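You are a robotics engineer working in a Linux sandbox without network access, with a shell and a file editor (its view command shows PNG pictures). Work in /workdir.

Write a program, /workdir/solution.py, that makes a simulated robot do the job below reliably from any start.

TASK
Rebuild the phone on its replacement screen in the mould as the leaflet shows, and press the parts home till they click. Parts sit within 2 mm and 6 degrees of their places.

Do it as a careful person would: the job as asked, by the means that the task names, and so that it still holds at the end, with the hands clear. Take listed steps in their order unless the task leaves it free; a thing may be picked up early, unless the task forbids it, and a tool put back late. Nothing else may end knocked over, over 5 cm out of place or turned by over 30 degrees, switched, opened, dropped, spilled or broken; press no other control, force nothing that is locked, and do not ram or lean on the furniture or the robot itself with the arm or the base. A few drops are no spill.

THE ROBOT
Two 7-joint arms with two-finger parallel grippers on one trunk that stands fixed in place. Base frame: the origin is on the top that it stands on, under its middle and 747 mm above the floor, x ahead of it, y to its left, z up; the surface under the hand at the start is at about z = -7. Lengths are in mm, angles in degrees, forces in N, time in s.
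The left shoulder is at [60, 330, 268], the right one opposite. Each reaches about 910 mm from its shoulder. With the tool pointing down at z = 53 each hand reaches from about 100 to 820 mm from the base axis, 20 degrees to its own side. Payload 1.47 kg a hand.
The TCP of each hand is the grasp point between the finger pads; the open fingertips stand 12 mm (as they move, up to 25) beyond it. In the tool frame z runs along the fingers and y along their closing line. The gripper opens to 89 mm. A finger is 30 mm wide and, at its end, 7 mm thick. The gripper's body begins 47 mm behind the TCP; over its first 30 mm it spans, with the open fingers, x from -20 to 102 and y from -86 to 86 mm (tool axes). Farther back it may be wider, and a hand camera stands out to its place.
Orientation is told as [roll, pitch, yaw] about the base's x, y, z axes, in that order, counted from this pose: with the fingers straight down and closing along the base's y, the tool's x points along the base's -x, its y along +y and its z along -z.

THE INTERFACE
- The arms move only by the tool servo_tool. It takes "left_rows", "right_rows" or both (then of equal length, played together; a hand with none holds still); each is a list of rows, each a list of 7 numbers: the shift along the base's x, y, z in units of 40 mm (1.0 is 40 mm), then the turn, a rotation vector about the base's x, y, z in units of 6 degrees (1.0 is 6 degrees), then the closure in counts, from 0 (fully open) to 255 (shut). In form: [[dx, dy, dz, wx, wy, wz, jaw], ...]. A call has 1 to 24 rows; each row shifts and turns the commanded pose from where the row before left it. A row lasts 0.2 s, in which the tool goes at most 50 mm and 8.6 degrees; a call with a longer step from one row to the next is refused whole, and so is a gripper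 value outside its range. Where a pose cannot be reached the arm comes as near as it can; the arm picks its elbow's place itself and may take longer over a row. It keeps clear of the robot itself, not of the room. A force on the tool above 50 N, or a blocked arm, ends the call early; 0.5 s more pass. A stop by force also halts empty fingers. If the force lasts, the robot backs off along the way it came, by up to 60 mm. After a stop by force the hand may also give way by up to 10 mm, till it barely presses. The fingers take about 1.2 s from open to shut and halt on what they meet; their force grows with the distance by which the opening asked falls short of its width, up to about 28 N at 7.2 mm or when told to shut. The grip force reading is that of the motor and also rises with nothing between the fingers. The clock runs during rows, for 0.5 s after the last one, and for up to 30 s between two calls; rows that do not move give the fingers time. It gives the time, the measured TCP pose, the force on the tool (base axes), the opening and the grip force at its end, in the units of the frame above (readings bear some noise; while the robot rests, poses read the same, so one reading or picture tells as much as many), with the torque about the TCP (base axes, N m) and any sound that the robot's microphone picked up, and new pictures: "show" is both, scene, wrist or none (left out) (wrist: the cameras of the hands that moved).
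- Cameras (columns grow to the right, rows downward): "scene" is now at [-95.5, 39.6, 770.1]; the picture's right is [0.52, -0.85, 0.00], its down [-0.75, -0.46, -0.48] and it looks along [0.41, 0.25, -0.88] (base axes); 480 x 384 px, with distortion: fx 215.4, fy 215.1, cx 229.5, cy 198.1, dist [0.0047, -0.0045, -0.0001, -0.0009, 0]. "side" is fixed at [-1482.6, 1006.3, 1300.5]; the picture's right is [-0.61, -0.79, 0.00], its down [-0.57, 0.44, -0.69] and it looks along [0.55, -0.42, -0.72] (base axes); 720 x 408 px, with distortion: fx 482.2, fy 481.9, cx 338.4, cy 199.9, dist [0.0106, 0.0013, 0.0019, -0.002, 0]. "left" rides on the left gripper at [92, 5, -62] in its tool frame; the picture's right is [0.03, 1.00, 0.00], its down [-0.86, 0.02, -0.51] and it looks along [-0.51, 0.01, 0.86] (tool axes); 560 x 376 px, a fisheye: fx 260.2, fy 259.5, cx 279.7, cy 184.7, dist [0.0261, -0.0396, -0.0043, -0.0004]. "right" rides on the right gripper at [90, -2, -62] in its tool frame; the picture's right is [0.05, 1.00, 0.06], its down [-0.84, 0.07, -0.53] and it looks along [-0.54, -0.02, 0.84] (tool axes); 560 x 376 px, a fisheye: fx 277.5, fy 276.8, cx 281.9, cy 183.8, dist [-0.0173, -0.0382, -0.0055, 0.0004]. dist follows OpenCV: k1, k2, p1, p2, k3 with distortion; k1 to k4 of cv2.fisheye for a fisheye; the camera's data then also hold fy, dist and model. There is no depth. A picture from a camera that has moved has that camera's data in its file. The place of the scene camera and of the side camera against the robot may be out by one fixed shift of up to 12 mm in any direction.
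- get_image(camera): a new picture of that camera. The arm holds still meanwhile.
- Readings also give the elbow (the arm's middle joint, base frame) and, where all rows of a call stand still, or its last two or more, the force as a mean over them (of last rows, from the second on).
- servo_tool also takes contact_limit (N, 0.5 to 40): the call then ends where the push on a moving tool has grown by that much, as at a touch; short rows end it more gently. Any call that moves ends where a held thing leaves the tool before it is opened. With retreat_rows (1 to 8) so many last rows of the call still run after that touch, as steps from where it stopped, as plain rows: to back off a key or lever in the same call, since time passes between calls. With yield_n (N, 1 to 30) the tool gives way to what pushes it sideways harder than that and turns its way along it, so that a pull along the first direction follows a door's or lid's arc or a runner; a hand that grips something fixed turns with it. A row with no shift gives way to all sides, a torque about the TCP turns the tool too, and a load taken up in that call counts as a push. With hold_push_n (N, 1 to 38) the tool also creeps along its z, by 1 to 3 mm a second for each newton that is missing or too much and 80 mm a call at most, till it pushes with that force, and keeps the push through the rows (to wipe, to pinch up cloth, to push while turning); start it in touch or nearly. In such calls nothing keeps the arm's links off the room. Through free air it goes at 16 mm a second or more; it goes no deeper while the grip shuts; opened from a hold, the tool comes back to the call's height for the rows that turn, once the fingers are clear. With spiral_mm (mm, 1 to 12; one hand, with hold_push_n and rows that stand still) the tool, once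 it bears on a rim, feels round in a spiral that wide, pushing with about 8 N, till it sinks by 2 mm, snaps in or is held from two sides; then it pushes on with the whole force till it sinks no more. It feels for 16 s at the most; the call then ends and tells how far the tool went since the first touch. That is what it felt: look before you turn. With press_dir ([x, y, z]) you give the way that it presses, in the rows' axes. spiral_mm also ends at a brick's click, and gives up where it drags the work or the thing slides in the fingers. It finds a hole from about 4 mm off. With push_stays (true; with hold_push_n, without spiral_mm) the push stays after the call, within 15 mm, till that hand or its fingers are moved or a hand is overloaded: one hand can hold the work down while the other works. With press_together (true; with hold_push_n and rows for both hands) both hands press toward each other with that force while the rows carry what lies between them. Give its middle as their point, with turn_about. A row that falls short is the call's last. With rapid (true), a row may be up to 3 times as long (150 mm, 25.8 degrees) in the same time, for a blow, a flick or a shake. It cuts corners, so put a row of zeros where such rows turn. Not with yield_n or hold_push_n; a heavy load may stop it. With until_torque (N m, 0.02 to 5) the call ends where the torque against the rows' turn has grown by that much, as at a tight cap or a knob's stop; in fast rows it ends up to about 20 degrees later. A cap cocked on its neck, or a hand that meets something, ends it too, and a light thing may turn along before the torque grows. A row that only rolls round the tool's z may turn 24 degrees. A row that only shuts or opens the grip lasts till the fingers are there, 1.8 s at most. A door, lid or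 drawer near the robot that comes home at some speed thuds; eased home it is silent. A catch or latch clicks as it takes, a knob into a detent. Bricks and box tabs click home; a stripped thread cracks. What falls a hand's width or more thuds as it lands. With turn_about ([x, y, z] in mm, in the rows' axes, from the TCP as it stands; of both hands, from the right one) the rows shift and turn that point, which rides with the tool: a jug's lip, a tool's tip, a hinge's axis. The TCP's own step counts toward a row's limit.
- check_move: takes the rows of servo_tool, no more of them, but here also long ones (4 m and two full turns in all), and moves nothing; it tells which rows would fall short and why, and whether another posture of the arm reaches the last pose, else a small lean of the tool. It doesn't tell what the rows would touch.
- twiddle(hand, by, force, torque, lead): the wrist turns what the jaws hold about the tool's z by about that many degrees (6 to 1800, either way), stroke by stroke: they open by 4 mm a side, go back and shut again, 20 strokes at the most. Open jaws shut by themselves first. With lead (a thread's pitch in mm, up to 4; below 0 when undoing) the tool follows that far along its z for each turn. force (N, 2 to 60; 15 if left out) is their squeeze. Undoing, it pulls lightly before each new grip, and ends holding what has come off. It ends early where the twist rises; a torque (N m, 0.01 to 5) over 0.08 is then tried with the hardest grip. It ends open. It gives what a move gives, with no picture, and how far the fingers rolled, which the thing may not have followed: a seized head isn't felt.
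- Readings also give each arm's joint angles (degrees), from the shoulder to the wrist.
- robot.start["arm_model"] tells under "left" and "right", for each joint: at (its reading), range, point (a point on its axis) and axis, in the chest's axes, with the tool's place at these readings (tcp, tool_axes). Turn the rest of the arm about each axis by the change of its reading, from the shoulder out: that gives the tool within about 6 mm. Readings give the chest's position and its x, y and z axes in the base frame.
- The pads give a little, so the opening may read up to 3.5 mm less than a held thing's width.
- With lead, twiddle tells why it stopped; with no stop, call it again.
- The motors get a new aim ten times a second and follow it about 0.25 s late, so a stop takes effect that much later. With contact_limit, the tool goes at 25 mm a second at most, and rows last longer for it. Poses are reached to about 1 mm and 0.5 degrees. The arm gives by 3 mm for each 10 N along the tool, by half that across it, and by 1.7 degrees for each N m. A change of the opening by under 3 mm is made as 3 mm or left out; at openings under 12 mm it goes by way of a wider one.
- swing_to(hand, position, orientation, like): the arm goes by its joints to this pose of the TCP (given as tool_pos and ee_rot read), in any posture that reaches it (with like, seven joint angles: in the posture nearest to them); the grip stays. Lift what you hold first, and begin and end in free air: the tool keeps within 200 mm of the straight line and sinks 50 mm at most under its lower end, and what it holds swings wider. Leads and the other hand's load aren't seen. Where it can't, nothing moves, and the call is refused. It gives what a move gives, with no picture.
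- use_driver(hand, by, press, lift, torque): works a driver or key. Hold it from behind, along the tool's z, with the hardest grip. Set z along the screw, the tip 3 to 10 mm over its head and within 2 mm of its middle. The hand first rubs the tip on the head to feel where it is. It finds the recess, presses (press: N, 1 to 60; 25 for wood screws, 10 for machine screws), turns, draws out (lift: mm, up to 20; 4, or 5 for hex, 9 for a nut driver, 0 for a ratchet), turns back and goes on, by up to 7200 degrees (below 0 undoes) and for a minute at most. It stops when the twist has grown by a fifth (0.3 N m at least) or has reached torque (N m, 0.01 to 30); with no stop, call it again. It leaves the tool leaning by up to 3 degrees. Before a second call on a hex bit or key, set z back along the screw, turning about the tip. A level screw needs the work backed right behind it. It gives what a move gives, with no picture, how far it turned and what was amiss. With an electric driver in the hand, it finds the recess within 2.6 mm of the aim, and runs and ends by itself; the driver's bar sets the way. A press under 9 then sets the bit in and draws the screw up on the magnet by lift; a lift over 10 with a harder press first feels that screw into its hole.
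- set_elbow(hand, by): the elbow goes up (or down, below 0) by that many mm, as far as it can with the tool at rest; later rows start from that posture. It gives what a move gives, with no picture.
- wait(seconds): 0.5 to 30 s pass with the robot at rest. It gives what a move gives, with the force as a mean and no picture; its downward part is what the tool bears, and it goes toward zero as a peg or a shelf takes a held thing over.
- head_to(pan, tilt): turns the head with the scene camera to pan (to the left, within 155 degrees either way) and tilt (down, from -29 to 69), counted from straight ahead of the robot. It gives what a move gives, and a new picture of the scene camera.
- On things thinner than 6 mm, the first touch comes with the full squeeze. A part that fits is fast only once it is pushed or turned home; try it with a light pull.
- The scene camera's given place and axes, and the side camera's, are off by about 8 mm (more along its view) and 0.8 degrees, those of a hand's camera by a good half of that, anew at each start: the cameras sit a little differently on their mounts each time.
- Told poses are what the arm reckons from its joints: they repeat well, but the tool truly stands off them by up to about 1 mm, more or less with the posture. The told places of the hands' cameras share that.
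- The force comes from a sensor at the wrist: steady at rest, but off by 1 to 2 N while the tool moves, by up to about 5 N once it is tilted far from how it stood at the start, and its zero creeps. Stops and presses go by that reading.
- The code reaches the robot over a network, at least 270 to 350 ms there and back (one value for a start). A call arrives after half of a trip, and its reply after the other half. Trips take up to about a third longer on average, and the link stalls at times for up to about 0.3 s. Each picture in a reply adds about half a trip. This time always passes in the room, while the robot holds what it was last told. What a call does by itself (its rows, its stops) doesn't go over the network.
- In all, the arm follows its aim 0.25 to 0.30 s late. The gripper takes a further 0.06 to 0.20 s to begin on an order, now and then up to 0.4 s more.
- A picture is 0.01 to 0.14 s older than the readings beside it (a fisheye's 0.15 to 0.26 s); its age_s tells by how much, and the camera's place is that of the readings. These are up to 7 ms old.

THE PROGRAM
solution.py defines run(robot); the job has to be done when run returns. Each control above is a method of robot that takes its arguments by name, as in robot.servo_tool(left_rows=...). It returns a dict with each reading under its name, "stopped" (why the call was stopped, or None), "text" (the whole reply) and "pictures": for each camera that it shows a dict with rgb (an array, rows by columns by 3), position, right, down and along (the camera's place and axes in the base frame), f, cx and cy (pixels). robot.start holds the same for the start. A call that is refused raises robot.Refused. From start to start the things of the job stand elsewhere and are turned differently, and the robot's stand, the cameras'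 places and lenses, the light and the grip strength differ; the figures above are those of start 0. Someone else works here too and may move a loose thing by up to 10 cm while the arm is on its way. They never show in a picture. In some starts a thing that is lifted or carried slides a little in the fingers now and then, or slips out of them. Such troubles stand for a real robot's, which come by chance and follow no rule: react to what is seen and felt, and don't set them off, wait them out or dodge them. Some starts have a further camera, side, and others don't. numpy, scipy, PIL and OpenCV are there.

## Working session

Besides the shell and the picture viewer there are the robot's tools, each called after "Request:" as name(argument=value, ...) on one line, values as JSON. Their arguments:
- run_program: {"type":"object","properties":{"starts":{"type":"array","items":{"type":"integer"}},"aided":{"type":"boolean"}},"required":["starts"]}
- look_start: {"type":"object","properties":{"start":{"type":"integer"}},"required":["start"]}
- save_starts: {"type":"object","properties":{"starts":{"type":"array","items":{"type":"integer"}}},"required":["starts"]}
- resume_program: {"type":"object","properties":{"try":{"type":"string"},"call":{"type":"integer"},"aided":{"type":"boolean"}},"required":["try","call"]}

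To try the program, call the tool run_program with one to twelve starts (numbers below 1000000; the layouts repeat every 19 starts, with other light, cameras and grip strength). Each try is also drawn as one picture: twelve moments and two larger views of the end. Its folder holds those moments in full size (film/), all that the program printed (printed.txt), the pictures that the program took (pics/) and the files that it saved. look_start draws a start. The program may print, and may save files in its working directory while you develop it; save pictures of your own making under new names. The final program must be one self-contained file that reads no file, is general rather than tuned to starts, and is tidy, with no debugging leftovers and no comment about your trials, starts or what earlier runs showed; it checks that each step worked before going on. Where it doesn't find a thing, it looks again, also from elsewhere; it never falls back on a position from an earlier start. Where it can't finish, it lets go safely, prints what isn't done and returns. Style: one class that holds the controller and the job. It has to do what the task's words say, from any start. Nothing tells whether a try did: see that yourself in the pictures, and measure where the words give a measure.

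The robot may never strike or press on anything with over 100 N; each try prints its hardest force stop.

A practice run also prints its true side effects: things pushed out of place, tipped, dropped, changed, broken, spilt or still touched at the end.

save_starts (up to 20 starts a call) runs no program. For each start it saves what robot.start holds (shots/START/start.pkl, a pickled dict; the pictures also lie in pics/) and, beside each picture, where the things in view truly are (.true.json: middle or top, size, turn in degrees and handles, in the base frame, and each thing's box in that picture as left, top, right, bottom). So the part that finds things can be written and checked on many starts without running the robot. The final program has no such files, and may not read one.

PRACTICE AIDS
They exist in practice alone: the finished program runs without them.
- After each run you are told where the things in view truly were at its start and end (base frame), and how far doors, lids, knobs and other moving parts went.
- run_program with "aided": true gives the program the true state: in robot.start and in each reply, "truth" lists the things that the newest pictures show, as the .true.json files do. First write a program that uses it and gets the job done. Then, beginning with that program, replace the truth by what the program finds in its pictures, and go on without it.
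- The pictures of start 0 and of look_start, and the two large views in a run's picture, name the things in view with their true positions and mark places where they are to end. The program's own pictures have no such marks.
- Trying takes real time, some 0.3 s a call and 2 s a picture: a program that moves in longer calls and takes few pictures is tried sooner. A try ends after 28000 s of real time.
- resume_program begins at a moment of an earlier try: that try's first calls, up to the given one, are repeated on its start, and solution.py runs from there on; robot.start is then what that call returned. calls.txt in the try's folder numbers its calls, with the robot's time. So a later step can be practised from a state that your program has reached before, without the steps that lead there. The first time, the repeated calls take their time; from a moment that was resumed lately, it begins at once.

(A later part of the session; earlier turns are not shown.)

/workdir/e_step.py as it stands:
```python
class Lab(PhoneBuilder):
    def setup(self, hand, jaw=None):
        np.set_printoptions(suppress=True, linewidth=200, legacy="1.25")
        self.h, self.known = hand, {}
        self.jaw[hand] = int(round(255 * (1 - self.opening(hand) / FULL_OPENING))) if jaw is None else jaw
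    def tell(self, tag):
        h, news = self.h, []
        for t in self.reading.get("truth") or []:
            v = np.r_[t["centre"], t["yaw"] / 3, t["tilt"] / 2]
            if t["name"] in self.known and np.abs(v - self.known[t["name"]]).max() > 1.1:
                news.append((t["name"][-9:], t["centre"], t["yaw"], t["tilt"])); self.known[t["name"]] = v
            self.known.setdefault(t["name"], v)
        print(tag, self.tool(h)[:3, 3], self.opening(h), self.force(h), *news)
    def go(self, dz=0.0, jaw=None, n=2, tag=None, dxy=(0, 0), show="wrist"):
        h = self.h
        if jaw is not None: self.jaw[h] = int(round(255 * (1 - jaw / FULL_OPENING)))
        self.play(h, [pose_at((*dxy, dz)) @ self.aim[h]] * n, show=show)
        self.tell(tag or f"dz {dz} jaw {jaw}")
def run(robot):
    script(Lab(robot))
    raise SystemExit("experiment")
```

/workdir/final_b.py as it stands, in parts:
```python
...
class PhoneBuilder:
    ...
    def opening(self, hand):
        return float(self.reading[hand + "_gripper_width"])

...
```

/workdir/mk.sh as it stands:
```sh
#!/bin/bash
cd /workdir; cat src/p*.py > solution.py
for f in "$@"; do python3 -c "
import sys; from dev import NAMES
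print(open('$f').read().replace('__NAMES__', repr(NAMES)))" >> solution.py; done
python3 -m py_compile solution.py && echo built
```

View /workdir/v/a.png

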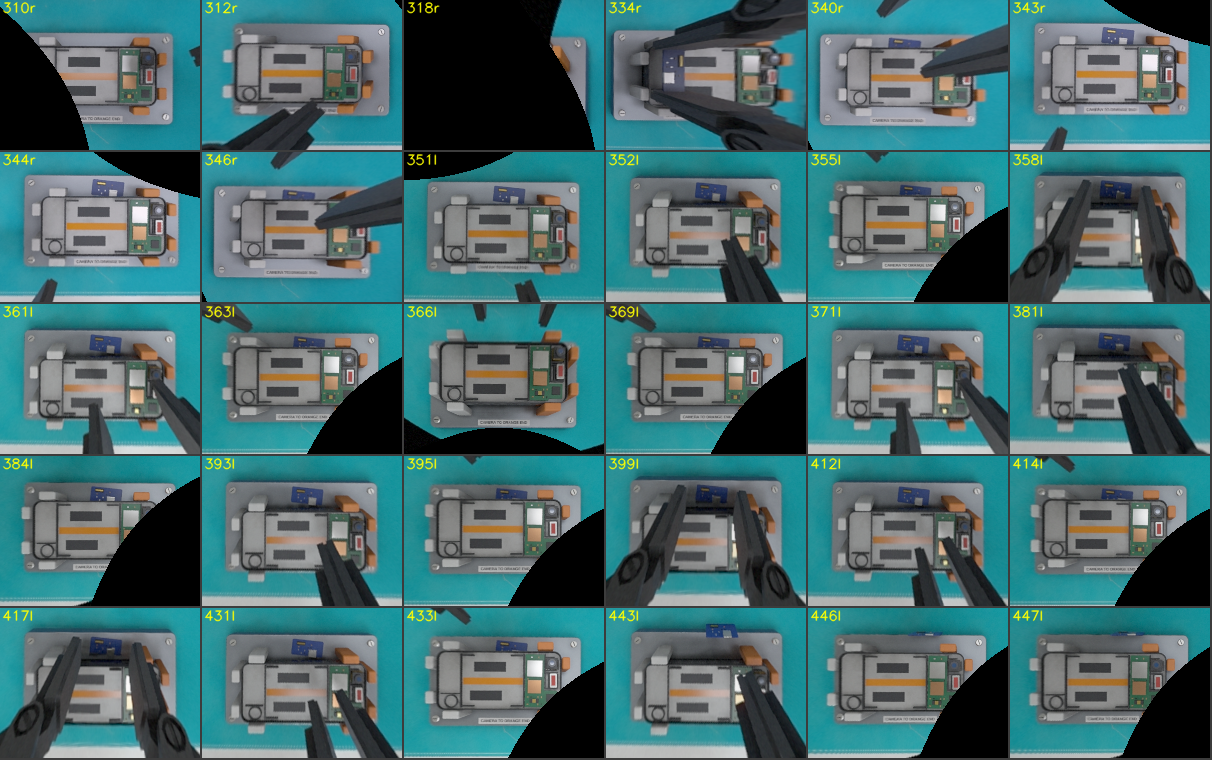

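```bash
cd /workdir && head -3 runs/078_start1021/calls.txt; sed -n '326,343p' runs/078_start1021/calls.txt | tr '\n' ';'; cat > e_s.py <<'E'
def script(B):
    B.setup("right", 255 if B.opening("right") < 36 else None)
    fr = lambda: print("      ", [(t["name"][-6:], t["centre"], t["yaw"], t["tilt"]) for t in B.reading.get("truth") or [] if any(k in t["name"] for k in ("socket", "frame"))], B.reading.get("heard"), B.reading["stopped"])
    B.tell("start"); fr(); print(B.reading["text"][-300:])
    r = B.robot.get_image(camera="right"); B.reading = {**B.reading, "truth": r.get("truth")}; fr()
E
./mk.sh e_step.py e_s.py
```

```text
1 3.1 s servo_tool
2 5.0 s servo_tool
3 7.1 s servo_tool
326 960.2 s check_move;327 962.2 s servo_tool;328 965.8 s servo_tool;329 968.6 s servo_tool;330 970.3 s servo_tool;331 971.6 s servo_tool;332 976.3 s servo_tool;333 978.3 s servo_tool;334 986.2 s servo_tool;335 992.0 s servo_tool;336 993.3 s servo_tool;337 999.6 s check_move;338 1000.3 s check_move;339 1006.0 s servo_tool;340 1008.8 s servo_tool;341 1011.6 s servo_tool;342 1013.4 s servo_tool;343 1015.5 s servo_tool;built
```

Request:
resume_program(try="078_start1021", call=338, aided=true)

```text
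start 1021: the program crashed; ended at 1001 s after 1 calls; force stops 0; side effects: none; picture: runs/079_start1021/film.png
truly, at the start (base frame, mm): replacement screen middle [343.0, 178.0, 10.0], turned 26.0 degrees; small earpiece middle [238.0, -388.0, 9.0], turned -103.0 degrees; coin motor middle [237.0, -453.0, 9.0], turned 105.0 degrees; middle frame middle [281.0, 247.0, 11.0], turned 36.0 degrees; green main board middle [334.0, -359.0, 9.0], turned -68.0 degrees; square camera middle [328.0, -469.0, 10.0], turned 101.0 degrees; blue socket board middle [242.0, -248.0, 9.0], turned 101.0 degrees; black loudspeaker middle [241.0, -321.0, 9.0], turned -80.0 degrees; flat battery middle [337.0, -262.0, 10.0], turned 102.0 degrees; steel shield middle [328.0, -412.0, 9.0], turned 67.0 degrees; blue rear cover middle [229.0, 319.0, 8.0], turned 35.0 degrees; leaflet middle [522.0, -125.0, 119.0], turned -84.0 degrees; shell rest middle [283.0, 250.0, 1.0], turned -49.0 degrees
truly, at the end (base frame, mm): replacement screen middle [315.0, -65.0, 16.0], turned -85.0 degrees; small earpiece middle [319.0, -116.0, 20.0], turned -84.0 degrees; coin motor middle [237.0, -453.0, 9.0], turned 105.0 degrees; middle frame middle [315.0, -65.0, 19.0], turned -85.0 degrees; green main board middle [318.0, -104.0, 20.0], turned -86.0 degrees; square camera middle [335.0, -113.0, 21.0], turned -88.0 degrees; blue socket board middle [351.0, -68.0, 4.0], turned -1.0 degrees; black loudspeaker middle [241.0, -321.0, 9.0], turned -80.0 degrees; flat battery middle [337.0, -262.0, 10.0], turned 102.0 degrees; steel shield middle [327.0, -412.0, 9.0], turned 67.0 degrees; blue rear cover middle [229.0, 319.0, 8.0], turned 35.0 degrees; leaflet middle [522.0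, -125.0, 119.0], turned -84.0 degrees; shell rest middle [283.0, 250.0, 1.0], turned -49.0 degrees; component rest middle [285.0, -352.0, 1.0], turned -91.0 degrees
start [ 355.4 -382.5  469.5] 40.8 [-0.5  0.5 -0.4]
       [(' frame', [315.0, -65.0, 19.0], -85.0, 0), (' board', [351.0, -68.0, 4.0], -1.0, 0)] None None
every row is in reach
       [(' frame', [315.0, -65.0, 19.0], -85.0, 0), (' board', [351.0, -68.0, 4.0], -1.0, 0)] None None
experiment
```

```bash
cd /workdir && sed -n '296,326p' runs/078_start1021/calls.txt | awk '{printf "%s %.1f %s; ",$1,$2-p,substr($4,1,5); p=$2}'; echo; ls runs/078_start1021/pics | grep png | sort -n | awk -F_ '$1>305 && $1<353' | tr '\n' ' '
```

```text
296 826.6 servo; 297 5.8 servo; 298 1.2 servo; 299 5.4 servo; 300 5.8 servo; 301 1.3 servo; 302 5.9 servo; 303 1.8 servo; 304 12.0 servo; 305 5.7 servo; 306 1.1 servo; 307 12.1 servo; 308 5.8 servo; 309 1.3 servo; 310 7.3 check; 311 1.9 servo; 312 5.7 servo; 313 2.5 servo; 314 1.8 servo; 315 6.6 servo; 316 5.8 servo; 317 1.4 servo; 318 7.5 check; 319 3.5 servo; 320 1.6 servo; 321 5.4 set_e; 322 3.1 servo; 323 5.8 servo; 324 1.3 servo; 325 6.4 check; 326 0.8 check; 
310_right.png 312_right.png 315_right.png 316_right.png 318_right.png 323_right.png 334_right.png 340_right.png 343_right.png 344_right.png 346_right.png 351_left.png 352_left.png 
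```

```bash
cd /workdir && sed -n '268,297p' runs/078_start1021/calls.txt | awk '{printf "%s %.1f %s; ",$1,$2-p,substr($4,1,5); p=$2}'
```

```text
268 761.3 servo; 269 1.3 servo; 270 2.9 set_e; 271 2.5 servo; 272 2.5 servo; 273 2.6 servo; 274 5.9 servo; 275 1.2 servo; 276 0.8 check; 277 2.0 servo; 278 5.7 servo; 279 2.3 servo; 280 2.7 servo; 281 2.8 servo; 282 1.4 servo; 283 1.3 servo; 284 1.2 servo; 285 1.3 servo; 286 1.2 servo; 287 1.3 servo; 288 1.2 servo; 289 5.8 servo; 290 3.1 servo; 291 1.7 servo; 292 1.8 servo; 293 1.6 servo; 294 1.5 servo; 295 3.0 servo; 296 2.7 servo; 297 5.8 servo; 
```

```bash
cd /workdir && ls && wc -l src/*.py
```

```text
__pycache__
ba1.py
base.py
build.sh
cal9.pkl
cand1.pkl
cand2.5.pkl
chk.py
cr.py
d2.py
dev.py
drops.py
e.py
e1.py
e2.py
e3.py
e4.py
e5.py
e6.py
e7.py
e8.py
e9.py
e_clear.py
e_collect.py
e_depth.py
e_drop.py
e_drop2.py
e_elb.py
e_flip.py
e_lab.py
e_nudge.py
e_r.py
e_rev.py
e_s.py
e_step.py
e_stop.py
ed.py
edit1.py
edit2.py
fallen.pkl
fin.py
final.sh
final_a.py
final_b.py
fits.pkl
gains.pkl
geo.py
kin.py
lab.py
lay.py
leafs.py
lg.sh
lint.py
mk.sh
moulds.pkl
o1.txt
o2.txt
pics
rec.py
rs.py
runs
rv.py
rw.py
sh.py
shots
sim2d.py
smoke.py
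solution.py
src
src_ctx10a
src_ctx11a
src_ctx12a
src_ctx12b
src_ctx13_before
src_ctx14_before
src_ctx3
src_ctx4
src_ctx6a
src_ctx7a
src_ctx8a
src_ctx9a
src_ctx9b
src_final_b
start0
summ.py
t1.py
t2.py
t3.py
t4.py
t5.py
t6.py
t7.py
t8.py
t9.py
tr.py
tz.py
u1.py
u10.py
u100.py
u11.py
u12.py
u13.py
u14.py
u15.py
u16.py
u17.py
u18.py
u19.py
u2.py
u20.py
u21.py
u22.py
u23.py
u24.py
u25.py
u26.py
u27.py
u28.py
u29.py
u3.py
u30.py
u31.py
u32.py
u33.py
u34.py
u35.py
u36.py
u37.py
u38.py
u39.py
u4.py
u40.py
u41.py
u42.py
u43.py
u44.py
u45.py
u5.py
u50.py
u51.py
u52.py
u53.py
u54.py
u55.py
u56.py
u57.py
u58.py
u59.py
u6.py
u60.py
u61.py
u62.py
u63.py
u64.py
u65.py
u66.py
u67.py
u68.py
u7.py
u70.py
u71.py
u72.py
u73.py
u74.py
u75.py
u76.py
u77.py
u8.py
u80.py
u81.py
u82.py
u83.py
u84.py
u85.py
u86.py
u87.py
u88.py
u89.py
u9.py
u90.py
u91.py
u92.py
u93.py
u94.py
u95.py
u96.py
u97.py
u98.py
u99.py
v
x0.py
x1.py
    14 src/p0_head.py
   122 src/p1_models.py
    68 src/p1b_consts.py
   156 src/p2_helpers.py
   335 src/p3_vision.py
   257 src/p4_motion.py
   356 src/p5_find.py
   635 src/p6_job.py
  1943 total
```

```bash
cd /workdir && cat src/p5*.py
```

```text
    # ---- Finding things ----

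    def record(self, tag, name, shots, **more):  # DEV
        import pickle  # DEV
        hand = shots[0].camera  # DEV
        self.records.append(dict(tag=tag, name=name, hand=hand, mount=self.mount[hand].copy(), scale=self.scale, gain=self.gain[hand].copy(), clock=self.reading["clock"], mould=self.mould.get(hand), phone=self.phone.copy(), seated=list(self.seated), truth=self.reading.get("truth"),  # DEV
                                 shots=[dict(lens={k: v for k, v in s.lens.items() if k != "rgb"}, tool=s.tool, opening=s.opening, total=int(s.lens["rgb"].sum())) for s in shots], **more))  # DEV
        pickle.dump(self.records, open("records.pkl", "wb"))  # DEV

    def view_pose(self, hand, target, wrist, height=55.0, offset=35.0):
        """A pose as near over a place as the arm gets, with the camera on the side that an angle of the wrist gives."""
        distance, bearing = self.polar(hand, target)
        yaw, z = bearing + 180 + wrist, max(target[2] + height, self.mould[hand][2, 3] + 48)
        position = self.around(hand, max(distance, NEAREST), bearing, z) + turn([0, 0, yaw]) @ (offset, 0, 0)
        for arm, nearest, farthest in ((OTHER[hand], NEAREST_OTHER + 25, np.inf), (hand, NEAREST + 5, FARTHEST - 35)):
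            distance, bearing = self.polar(arm, position)
            bearing = SIDE[arm] * max(SIDE[arm] * bearing, -MAST_BEARING if arm == hand else -180)
            position = self.around(arm, np.clip(distance, nearest, farthest), bearing, z)
        return pose_at(position, yaw)

    def view(self, hand, target, wrist, height=55.0, offset=35.0):
        """A picture of a place from a height, which is kept in the album."""
        shot = self.look(hand, self.view_pose(hand, target, wrist, height, offset))
        self.album.append(SimpleNamespace(hand=hand, picture=shot.lens, tool=shot.tool, opening=shot.opening,
                                          centre=np.array(target), radius=45 + 0.7 * height, handled=[]))
        return shot

    def two_views(self, hand, target):
        """Pictures of a place from two sides, from which the fingers hide it least."""
        def behind_fingers(wrist):
            x, y, _ = carry(np.linalg.inv(self.view_pose(hand, target, wrist)), target)
            return max(x - max(abs(y) - 25, 0), 0)

        side = 1 if self.wrist_now(hand) > 0 else -1
        return [self.view(hand, target, min(way * np.array([80, 55, 105, 30, 130]), key=behind_fingers))
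                for way in (side, -side)]

    def nearer_hand(self, place):
        return min(HANDS, key=lambda hand: self.polar(hand, place)[0])

    def find_mould(self):
        """Finds the mould roughly with the head camera, turning the head and the arms aside if need be."""
        picture = self.robot.start["pictures"]["scene"]
        for pan, bearing in ((0, 10), (35, -20), (-35, 40), (0, 60), (None, None)):
            shot = self.make_shot("scene", picture)
            for peak in self.search(shot, "mould", np.array([280, 0, 15.0]), 520, 6):
                match = self.fit([shot], self.model("mould"), peak.pose, (20, 20, 0.01, 0.01, 0.01, 10), (1, 1))
                print("scene", match.pose[:3, 3].round(), round(yaw_of(match.pose)), round(match.likeness, 2))  # DEV
                if match.likeness > VERY_LIKE:
                    self.mould = {hand: match.pose.copy() for hand in HANDS}
                    return
            if pan is not None:
                for hand in HANDS:
                    self.park(hand, SIDE[hand] * bearing)
                picture = self.note(self.robot.head_to(pan=pan, tilt=62))["pictures"]["scene"]
        raise RuntimeError("the mould was not found")

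    def calibrate(self, hand):
        """Measures the mould, its size and the place of a hand's camera together, from all round and by touch."""
        model, centre = self.model("mould"), self.mould[hand][:3, 3].copy()
        self.make_room(hand, [centre])
        self.jaws(hand, FULL_OPENING)
        side = 1 if self.wrist_now(hand) > 0 else -1
        shots = [self.view(hand, centre, side * wrist, height, offset) for wrist, height, offset in
                 ((135, 110, 10), (85, 60, 30), (30, 130, 20), (-30, 60, 10), (-85, 100, 35), (-135, 60, 10))]
        self.mount[hand] = np.eye(4)
        sightings = []
        for shot in shots:
            guesses = [self.mould[hand]] + [peak.pose for peak in self.search(shot, "mould", centre, 60, 2)]
            match = max((self.fit([shot], model, guess, (10, 10, 10, 0.01, 0.01, 8), (6, 3)) for guess in guesses),
                        key=lambda match: match.likeness)
            sightings += [(shot.told[:3, :3], match.pose)] * (match.likeness > LIKE)
            print(round(match.likeness, 2), end=" ")  # DEV
        if len(sightings) < 2:
            raise RuntimeError(f"the {hand} hand does not see the mould")
        table = np.vstack([np.c_[np.eye(3), -axes] for axes, _ in sightings] + [0.1 * np.eye(3, 6, 3)])
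        places = np.concatenate([pose[:3, 3] for _, pose in sightings] + [np.zeros(3)])
        centre, shift = np.linalg.lstsq(table, places, rcond=None)[0].reshape(2, 3)
        self.mount[hand] = pose_at(shift)
        match = SimpleNamespace(pose=pose_at(centre, yaw_of(sum(pose for _, pose in sightings))))
        for levels in ((6, 4, 2), (1,)):
            match = self.fit(shots, model, match.pose, (12, 12, 12, 0.01, 0.01, 5), levels, calibrate=True, resize=True)
            for shot in shots:
                shot.clear = self.clear_pixels(shot)
        if match.likeness < LIKE:
            raise RuntimeError(f"the {hand} hand does not see the mould")
        self.mould[hand] = match.pose
        self.gain[hand] *= match.gain
        error = self.pad_height(hand) - match.pose[2, 3]
        self.mould[hand] = raised(match.pose, error)
        self.mount[hand][:3, 3] += shots[0].told[2, :3] * error
        print(self.mould[hand][:3, 3].round(2), round(yaw_of(match.pose), 2), between(np.eye(4), self.mount[hand]).round(2), round(self.scale, 4), round(match.likeness, 2))  # DEV
        self.record("cal", "mould", shots, pose=self.mould[hand])  # DEV

    def pad_height(self, hand):
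        """Feels how high the mould's pad is, or its plate where the pad is too near an arm's base."""
        spots = [(self.leaned_in_reach(hand, self.mould[hand] @ pose_at((0, y * self.scale, 50), yaw)), level)
                 for y, level in ((0, 0.0), (40, PLATE), (-40, PLATE)) for yaw in (0, 180)]
        above, level = min(spots, key=lambda spot: self.strain(hand, spot[0]) - spot[1] / 20)
        self.jaws(hand, 0)
        self.travel(hand, above)
        above = self.aim[hand]
        if not self.feel(hand, raised(above, level - 42), 2.0):
            raise RuntimeError(f"the {hand} hand does not feel the mould")
        self.play(hand, [raised(self.tool(hand), 4)] * 3)
        self.feel(hand, raised(self.aim[hand], -9), 0.7)
        height = self.fingertips(self.tool(hand), 0)[:, 2].min() - level * self.scale
        self.travel(hand, above)
        return height

    def overview(self, x, y, hand=None):
        """A picture from high over a spot on the table."""
        centre = carry(self.mould[self.working], (x, y, PEDESTAL))
        hand = hand or self.nearer_hand(centre)
        self.make_room(hand, [centre])
        self.jaws(hand, FULL_OPENING)
        wrist = 0 if self.polar(hand, centre)[0] < 250 else self.wrist_now(hand).clip(-80, 80)
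        return self.view(hand, centre, wrist, 170, -10)

    def in_row(self, name, pose, heading):
        """How well, from 0 to 1, a place for one of the small parts lines up with the others along a heading."""
        others = [stand[:3, 3] for other, stand in self.stands.items() if other not in (name, *SHELLS)]
        along, across, _ = np.abs((np.reshape(others, (-1, 3)) - pose[:3, 3]) @ turn([0, 0, heading])).T
        return min(np.sum(np.clip(1.2 - across / 15, 0, 1) * (along < 220)) / 2.5, 1) * (name not in SHELLS)

    def survey(self):
        """Looks over the rests on both sides of the mould, and notes where each part lies."""
        peaks = {name: [] for name in ORDER}

        def best(name):
            return max((peak.score for peak in peaks[name]), default=0)

        for x, y in ((-370, 0), (-200, 0), (200, 0), (370, 0), (340, -70), (210, -70), (-210, -70), (-340, -70)):
            if y and min(map(best, ORDER)) > 0.7:
                break
            shot, page = self.overview(x, y), self.album[-1]
            self.record("survey", None, [shot], centre=page.centre)  # DEV
            for name in ORDER:
                if best(name) < 0.88:
                    peaks[name] += self.search(shot, name, page.centre, page.radius, 3)
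        self.note_stands({name: found for name, found in peaks.items() if best(name) > 0.4})
        print("survey", self.row_heading, {n: (round(best(n), 2), *self.places[n][:2, 3].round().astype(int).tolist(), round(yaw_of(self.places[n]))) for n in self.places})  # DEV

    def note_stands(self, peaks):
        """Chooses a place for each part among those that look like it; the small parts stand in rows."""
        self.stands = {name: max(found, key=lambda peak: peak.score).pose for name, found in peaks.items()}
        votes = [sum(self.in_row(*stand, heading) for stand in self.stands.items()) for heading in range(180)]
        self.row_heading = np.argmax(sum(np.roll(votes, step) for step in range(-4, 5)))
        for name, found in peaks.items():
            place = max(found, key=lambda peak: peak.score + 0.2 * self.in_row(name, peak.pose, self.row_heading)).pose
            self.places[name] = self.stands[name] = place
            self.trails[name], self.last_seen[name] = [place[:3, 3]], len(self.album)

    def backdrop(self, hand, pose):
        """What lies under a part that is at the mould."""
        if np.linalg.norm(pose[:3, 3] - self.mould[hand][:3, 3]) < 150:
            return self.model("mould", *self.seated), self.mould[hand] @ self.phone
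        return None

    def seat(self, hand, name):
        """Where a part is let go: in its place or, unless it lies the right way up, where it will tip over."""
        phone = self.mould[hand] @ self.phone
        if not self.roll[name]:
            return phone @ pose_at(np.multiply(SEATS[name], self.scale))
        if self.roll[name] == 90:
            return phone @ pose_at((0, 0, PHONE), axes=turn([0, -TOPPLE, 0]))
        brinks = [self.mould[hand] @ pose_at(np.r_[np.multiply(BRINK, sides), POST + 0.5] * self.scale, 90)
                  for sides in ((-1, -1), (1, -1), (-1, 1), (1, 1))]
        return max(brinks, key=lambda brink: min(240, *(self.polar(arm, brink[:3, 3])[0] for arm in HANDS)))

    def each_way_up(self, name):
        """Sets a part's model on each of the faces in turn that the part may have landed on."""
        for self.roll[name] in ROLLS.get(name, (0,)) if self.carried[name] or self.misses[name] else (0,):
            yield self.model(name)

    def shows_colour(self, shots, name, pose):
        """Tells whether the middle of a small part is coloured, as it is on the top alone."""
        top = self.model(name).corners[:, 2].max()
        points = carry(pose, lattice((-1, -1, top), (1, 1, top), (3, 3, 1)))[None]
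        return any(np.ptp(self.sample(shot, points)[0].mean((0, 1))) > 22 for shot in shots)

    def measure_phone(self, hand, shots):
        """Measures the mould anew, and where the phone lies in its play."""
        built = self.model("mould", *self.seated)
        whole = self.fit(shots, built, self.mould[hand], (1, 1, 0.3, 0.01, 0.01, 0.5), (3, 2))
        if whole.likeness < LIKE:
            print("   mould unlike", round(whole.likeness, 2))  # DEV
            return
        self.mould[hand] = whole.pose
        if "frame" in self.seated and len(shots) > 1:
            phone = self.fit(shots, self.model(*self.seated), whole.pose @ self.phone,
                             (0.7, 0.7, 0.01, 0.01, 0.01, 0.7), (2, 1), (self.model("mould"), whole.pose))
            if phone.visible > 0.4 and phone.likeness > LIKE:
                self.phone = np.linalg.inv(whole.pose) @ phone.pose

    def settle_fit(self, shots, name, guess, spread, backdrop, tilt=(12, 12)):
        """Fits a part at the slope of a guess, or at another slope where that matches clearly better."""
        model = self.model(name)
        levels = (3, 2, 1) if np.ptp(model.corners[:, :2], axis=0).min() > 15 else (2, 1)
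        level = self.fit(shots, model, guess, (*spread[:3], 0.01, 0.01, spread[3]), levels, backdrop)
        sloping = self.fit(shots, model, guess, (*spread[:3], *tilt, spread[3]), (2, 1), backdrop, start=level.pose)
        return sloping if sloping.likeness > level.likeness + 0.02 else level

    def headings(self, name, pose):
        """A pose found from above, and its reverse for a part on its side, which looks the same both ways."""
        return [pose, pose @ pose_at((0, 0, 0), 180)][:1 + (self.roll[name] == 90)]

    def pick_out(self, shots, name, guess, backdrop):
        """Matches of a part anywhere near a guess in two pictures, at any height."""
        model, matches, coarse = self.model(name), [], 2 if name in POCKETED else 3
        pad = self.mould[shots[0].camera][2, 3]
        for shot, other in (shots, shots[::-1]):
            eye = self.eye(shot)[:3, 3]
            for peak in self.search(shot, name, guess[:3, 3], 30, 2):
                ray = peak.pose[:3, 3] - eye
                poses = [pose_at(eye + ray * (pad + z - eye[2]) / ray[2], yaw_of(heading))
                         for z in np.arange(MAT, HOVER, 3.0) for heading in self.headings(name, peak.pose)]
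                pose = max(poses, key=lambda pose: self.compare(other, model, pose, coarse).likeness)
                matches.append(self.settle_fit(shots, name, pose, (4, 4, 4, 12), backdrop))
        return matches

    def pale_level(self, shot, centre):
        """The brightness that parts a rest's dark top from its pale pedestals, round a place in a picture."""
        seen, clear = self.sample(shot, centre + lattice((-40, -40, 0), (40, 40, 0), (21, 21, 1))[None], 2)
        greys = seen[(clear > 0) & (np.ptp(seen, axis=-1) < 15), 1]
        return 1.45 * np.clip(np.percentile(np.r_[greys, 50], 40), 50, 80) + 5

    def least_credit(self, hand, name):
        """How well a match has to fit; more is asked of the first sight of a part, above all off the pedestals."""
        if self.carried[name] or name in SHELLS:
            return LIKE
        return max(SURE + 0.12 * self.fallen(hand, name) - 0.03 * len(self.misses[name]), LIKE)

    def locate(self, hand, name, tracked):
        """Measures a part from close by. Gives its likeness, or 0 unless it is about where it was thought to be.

        A part that has been tracked so far is not given up for one poor look.
        """
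        laid_in, last, roll = self.at_seat(hand, name), self.places.pop(name), self.roll[name]
        guess, middle = levelled(last), last[:3, 3]
        self.make_room(hand, [middle, self.mould[hand][:3, 3]])
        shots = self.two_views(hand, middle)
        self.close_shots = [(shot, self.pale_level(shot, middle)) for shot in shots]
        if self.backdrop(hand, guess):
            self.measure_phone(hand, [self.without(shot, name, guess) for shot in shots])
        backdrop, matches = self.backdrop(hand, guess), []
        for model in self.each_way_up(name):
            body = model.boxes[0].mean(0) * (1, 1, 0) * self.scale
            guesses = [guess, guess @ pose_at(body, model.symmetry / 2) @ pose_at(-body)] + [last] * (tilt_of(last) > 6)
            matches += [self.settle_fit(shots, name, pose, (4, 4, 4, 15), backdrop) for pose in guesses]
        if max(match.credit - 0.15 * bool(match.roll) for match in matches) < VERY_LIKE:
            matches += [match for _ in self.each_way_up(name) for match in self.pick_out(shots, name, guess, backdrop)]
        for match in matches:
            self.roll[name] = match.roll
            match.credit -= self.look_alike(name, match.pose)
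            if match.credit > LIKE and name in POCKETED and match.roll != 90:
                match.credit -= 0.25 * (self.shows_colour(shots, name, match.pose) == bool(match.roll))
            if match.credit > LIKE and match.roll:
                match.credit -= self.seen_before(hand, name, match)
            askew = laid_in and abs(wrap(yaw_of(match.pose) - yaw_of(guess), self.model(name).symmetry)) > 25
            match.score = match.credit - apart(match.pose[:3, 3], middle) / 300 - 0.05 * bool(match.roll) - 0.15 * askew
        best = max(matches, key=lambda match: match.score)
        print(" locate", name, hand, best.roll or "", {r: round(max(m.credit for m in matches if m.roll == r), 2) for r in {m.roll for m in matches}}, len(matches), "off guess", between(guess, best.pose).round(1), "z", round(best.pose[2, 3] - self.mould[hand][2, 3], 2))  # DEV
        self.record("locate", name, shots, guess=guess, pose=best.pose, likeness=best.likeness, roll=best.roll)  # DEV
        self.roll[name], self.matches = best.roll, matches  # DEV
        self.places[name], self.roll[name] = best.pose, best.roll
        stayed = tracked and best.roll == roll != 0 and np.linalg.norm(best.pose[:3, 3] - middle) < 3
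        if best.credit + 0.2 * stayed < self.least_credit(hand, name):
            self.misses[name].append(middle)
            self.places[name], self.roll[name] = last, roll
            if len(self.misses[name]) > 1 and not tracked:
                del self.places[name]
            return 0.0
        self.carried[name] |= self.fallen(hand, name)
        if not self.carried[name]:
            self.stands[name] = best.pose
            self.rest_rise = (best.pose[2, 3] - self.mould[hand][2, 3] - PEDESTAL) * (name not in SHELLS)
        for page in self.album:
            page.handled.append((name, best.pose))
        return best.credit * (apart(best.pose[:3, 3], middle) < 25)

    def old_shot(self, page):
        """The picture on a page of the album, less the parts that have been handled since."""
        shot = self.make_shot(page.hand, page.picture, page.tool, page.opening)
        for name, pose in page.handled:
            shot = self.without(shot, name, pose, 2.5)
        return shot

    def look_alike(self, name, pose):
        """What speaks against a match at a bare pedestal, sunk in the phone, or where the fingers found nothing."""
        middle, rolled = pose[:3, 3], bool(self.roll[name])
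        blanks = 0.3 * rolled * sum(apart(blank, middle) < 3 for blank in self.blanks)
        if any(self.carried[other] and apart(stand[:3, 3], middle) < 8 for other, stand in self.stands.items()):
            return blanks + (0.4 if rolled else 0.2) * (name not in SHELLS)
        (x, y, z), backdrop = self.on_table(middle), self.backdrop(self.working, pose)
        floor = min(SEATS[name][2], SEATS["battery"][2])
        sunk = abs(x) < 60 and abs(y) < 28 and z < floor - (0.7 if rolled else 2.3)
        return blanks + 0.4 * bool(sunk or (rolled and backdrop and self.overlap(middle[None], *backdrop)[0] > 2))

    def seen_before(self, hand, name, match, earlier=None):
        """What speaks against a match for a lost part: that the same was there to be seen before the loss."""
        middle = match.pose[:3, 3]
        pages = [page for page in self.album[:self.last_seen[name]] if apart(page.centre, middle) < page.radius]
        if not (self.carried[name] or match.roll) or not (earlier or pages):
            return 0.0
        before = self.fit([earlier or self.old_shot(pages[-1])], self.model(name), match.pose,
                          (2, 2, 0.01, 0.01, 0.01, 3), (2, 1), self.backdrop(hand, match.pose))
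        return max(before.likeness * np.sqrt(before.visible) - match.likeness + 0.35, 0)

    def second_looks(self, name):
        """Pictures of where a lost part may be, each with its page and, if there is one, the same view before."""
        pages = self.album[:self.last_seen[name]]
        numbers = []
        for point in self.trails[name]:
            numbers += [k for k, page in enumerate(pages) if apart(page.centre, point) < page.radius - 10][:-3:-1]
        numbers += [k for k, page in enumerate(pages) if page.radius > 150][:4]
        for page in (pages[k] for k in dict.fromkeys(numbers)):
            self.make_room(page.hand, [page.centre])
            self.jaws(page.hand, np.clip(page.opening, 0, FULL_OPENING))
            yield self.look(page.hand, page.tool), page, self.old_shot(page)
        for x, y in product(range(-450, 451, 150), (-90, 60)):
            yield self.overview(x, y), self.album[-1], None

    def sightings(self, name, shot, page, earlier):
        """Where a picture seems to show a lost part: a score, a pose and a roll for each place."""
        mould = self.mould[page.hand][:3, 3]
        for model in self.each_way_up(name):
            peaks = self.search(shot, name, np.r_[page.centre[:2], mould[2] + TRAY], page.radius, 4, earlier)
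            if apart(page.centre, mould) < page.radius + 40:
                peaks += self.search(shot, name, mould + (0, 0, PHONE), 70, 2, earlier)
            for peak in peaks:
                match = max((self.settle_fit([shot], name, pose, (4, 4, 4, 12), self.backdrop(page.hand, pose))
                             for pose in self.headings(name, peak.pose)), key=lambda match: match.credit)
                doubts = bool(model.roll) + 2 * sum(apart(miss, match.pose[:3, 3]) < 20 for miss in self.misses[name])
                astray = min((apart(point, match.pose[:3, 3]) for point in self.trails[name]), default=0)
                score = match.credit + peak.bonus - 0.1 * doubts - min(astray / 600, 0.35)
                if not self.carried[name] and match.credit > LIKE:
                    score += 0.3 * self.in_row(name, match.pose, self.row_heading)
                if score > 0.3:
                    score -= self.look_alike(name, match.pose) + self.seen_before(page.hand, name, match, earlier)
                    yield score, match.pose, model.roll

    def look_round(self, name):
        """Looks for a lost part back along its way and then all over the mat, less choosy with each picture."""
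        best = (0.3, None, 0)
        for count, (shot, page, earlier) in enumerate(self.second_looks(name)):
            best = max([best, *self.sightings(name, shot, page, earlier)], key=lambda sighting: sighting[0])
            self.record("again", name, [shot] + [earlier] * bool(earlier), centre=page.centre, radius=page.radius, pose=best[1], handled=list(page.handled))  # DEV
            if best[0] > 0.97 - 0.02 * count:
                break
        if best[1] is None:
            raise LookupError(f"the {name} was not found")
        print("   sighting", count, round(best[0], 2), best[1][:3, 3].round(), best[2])  # DEV
        self.places[name], self.roll[name] = best[1:]
        self.attempts, self.patience = 0, 10 if best[0] > 0.95 else 5 if best[0] > 0.8 else 3
```

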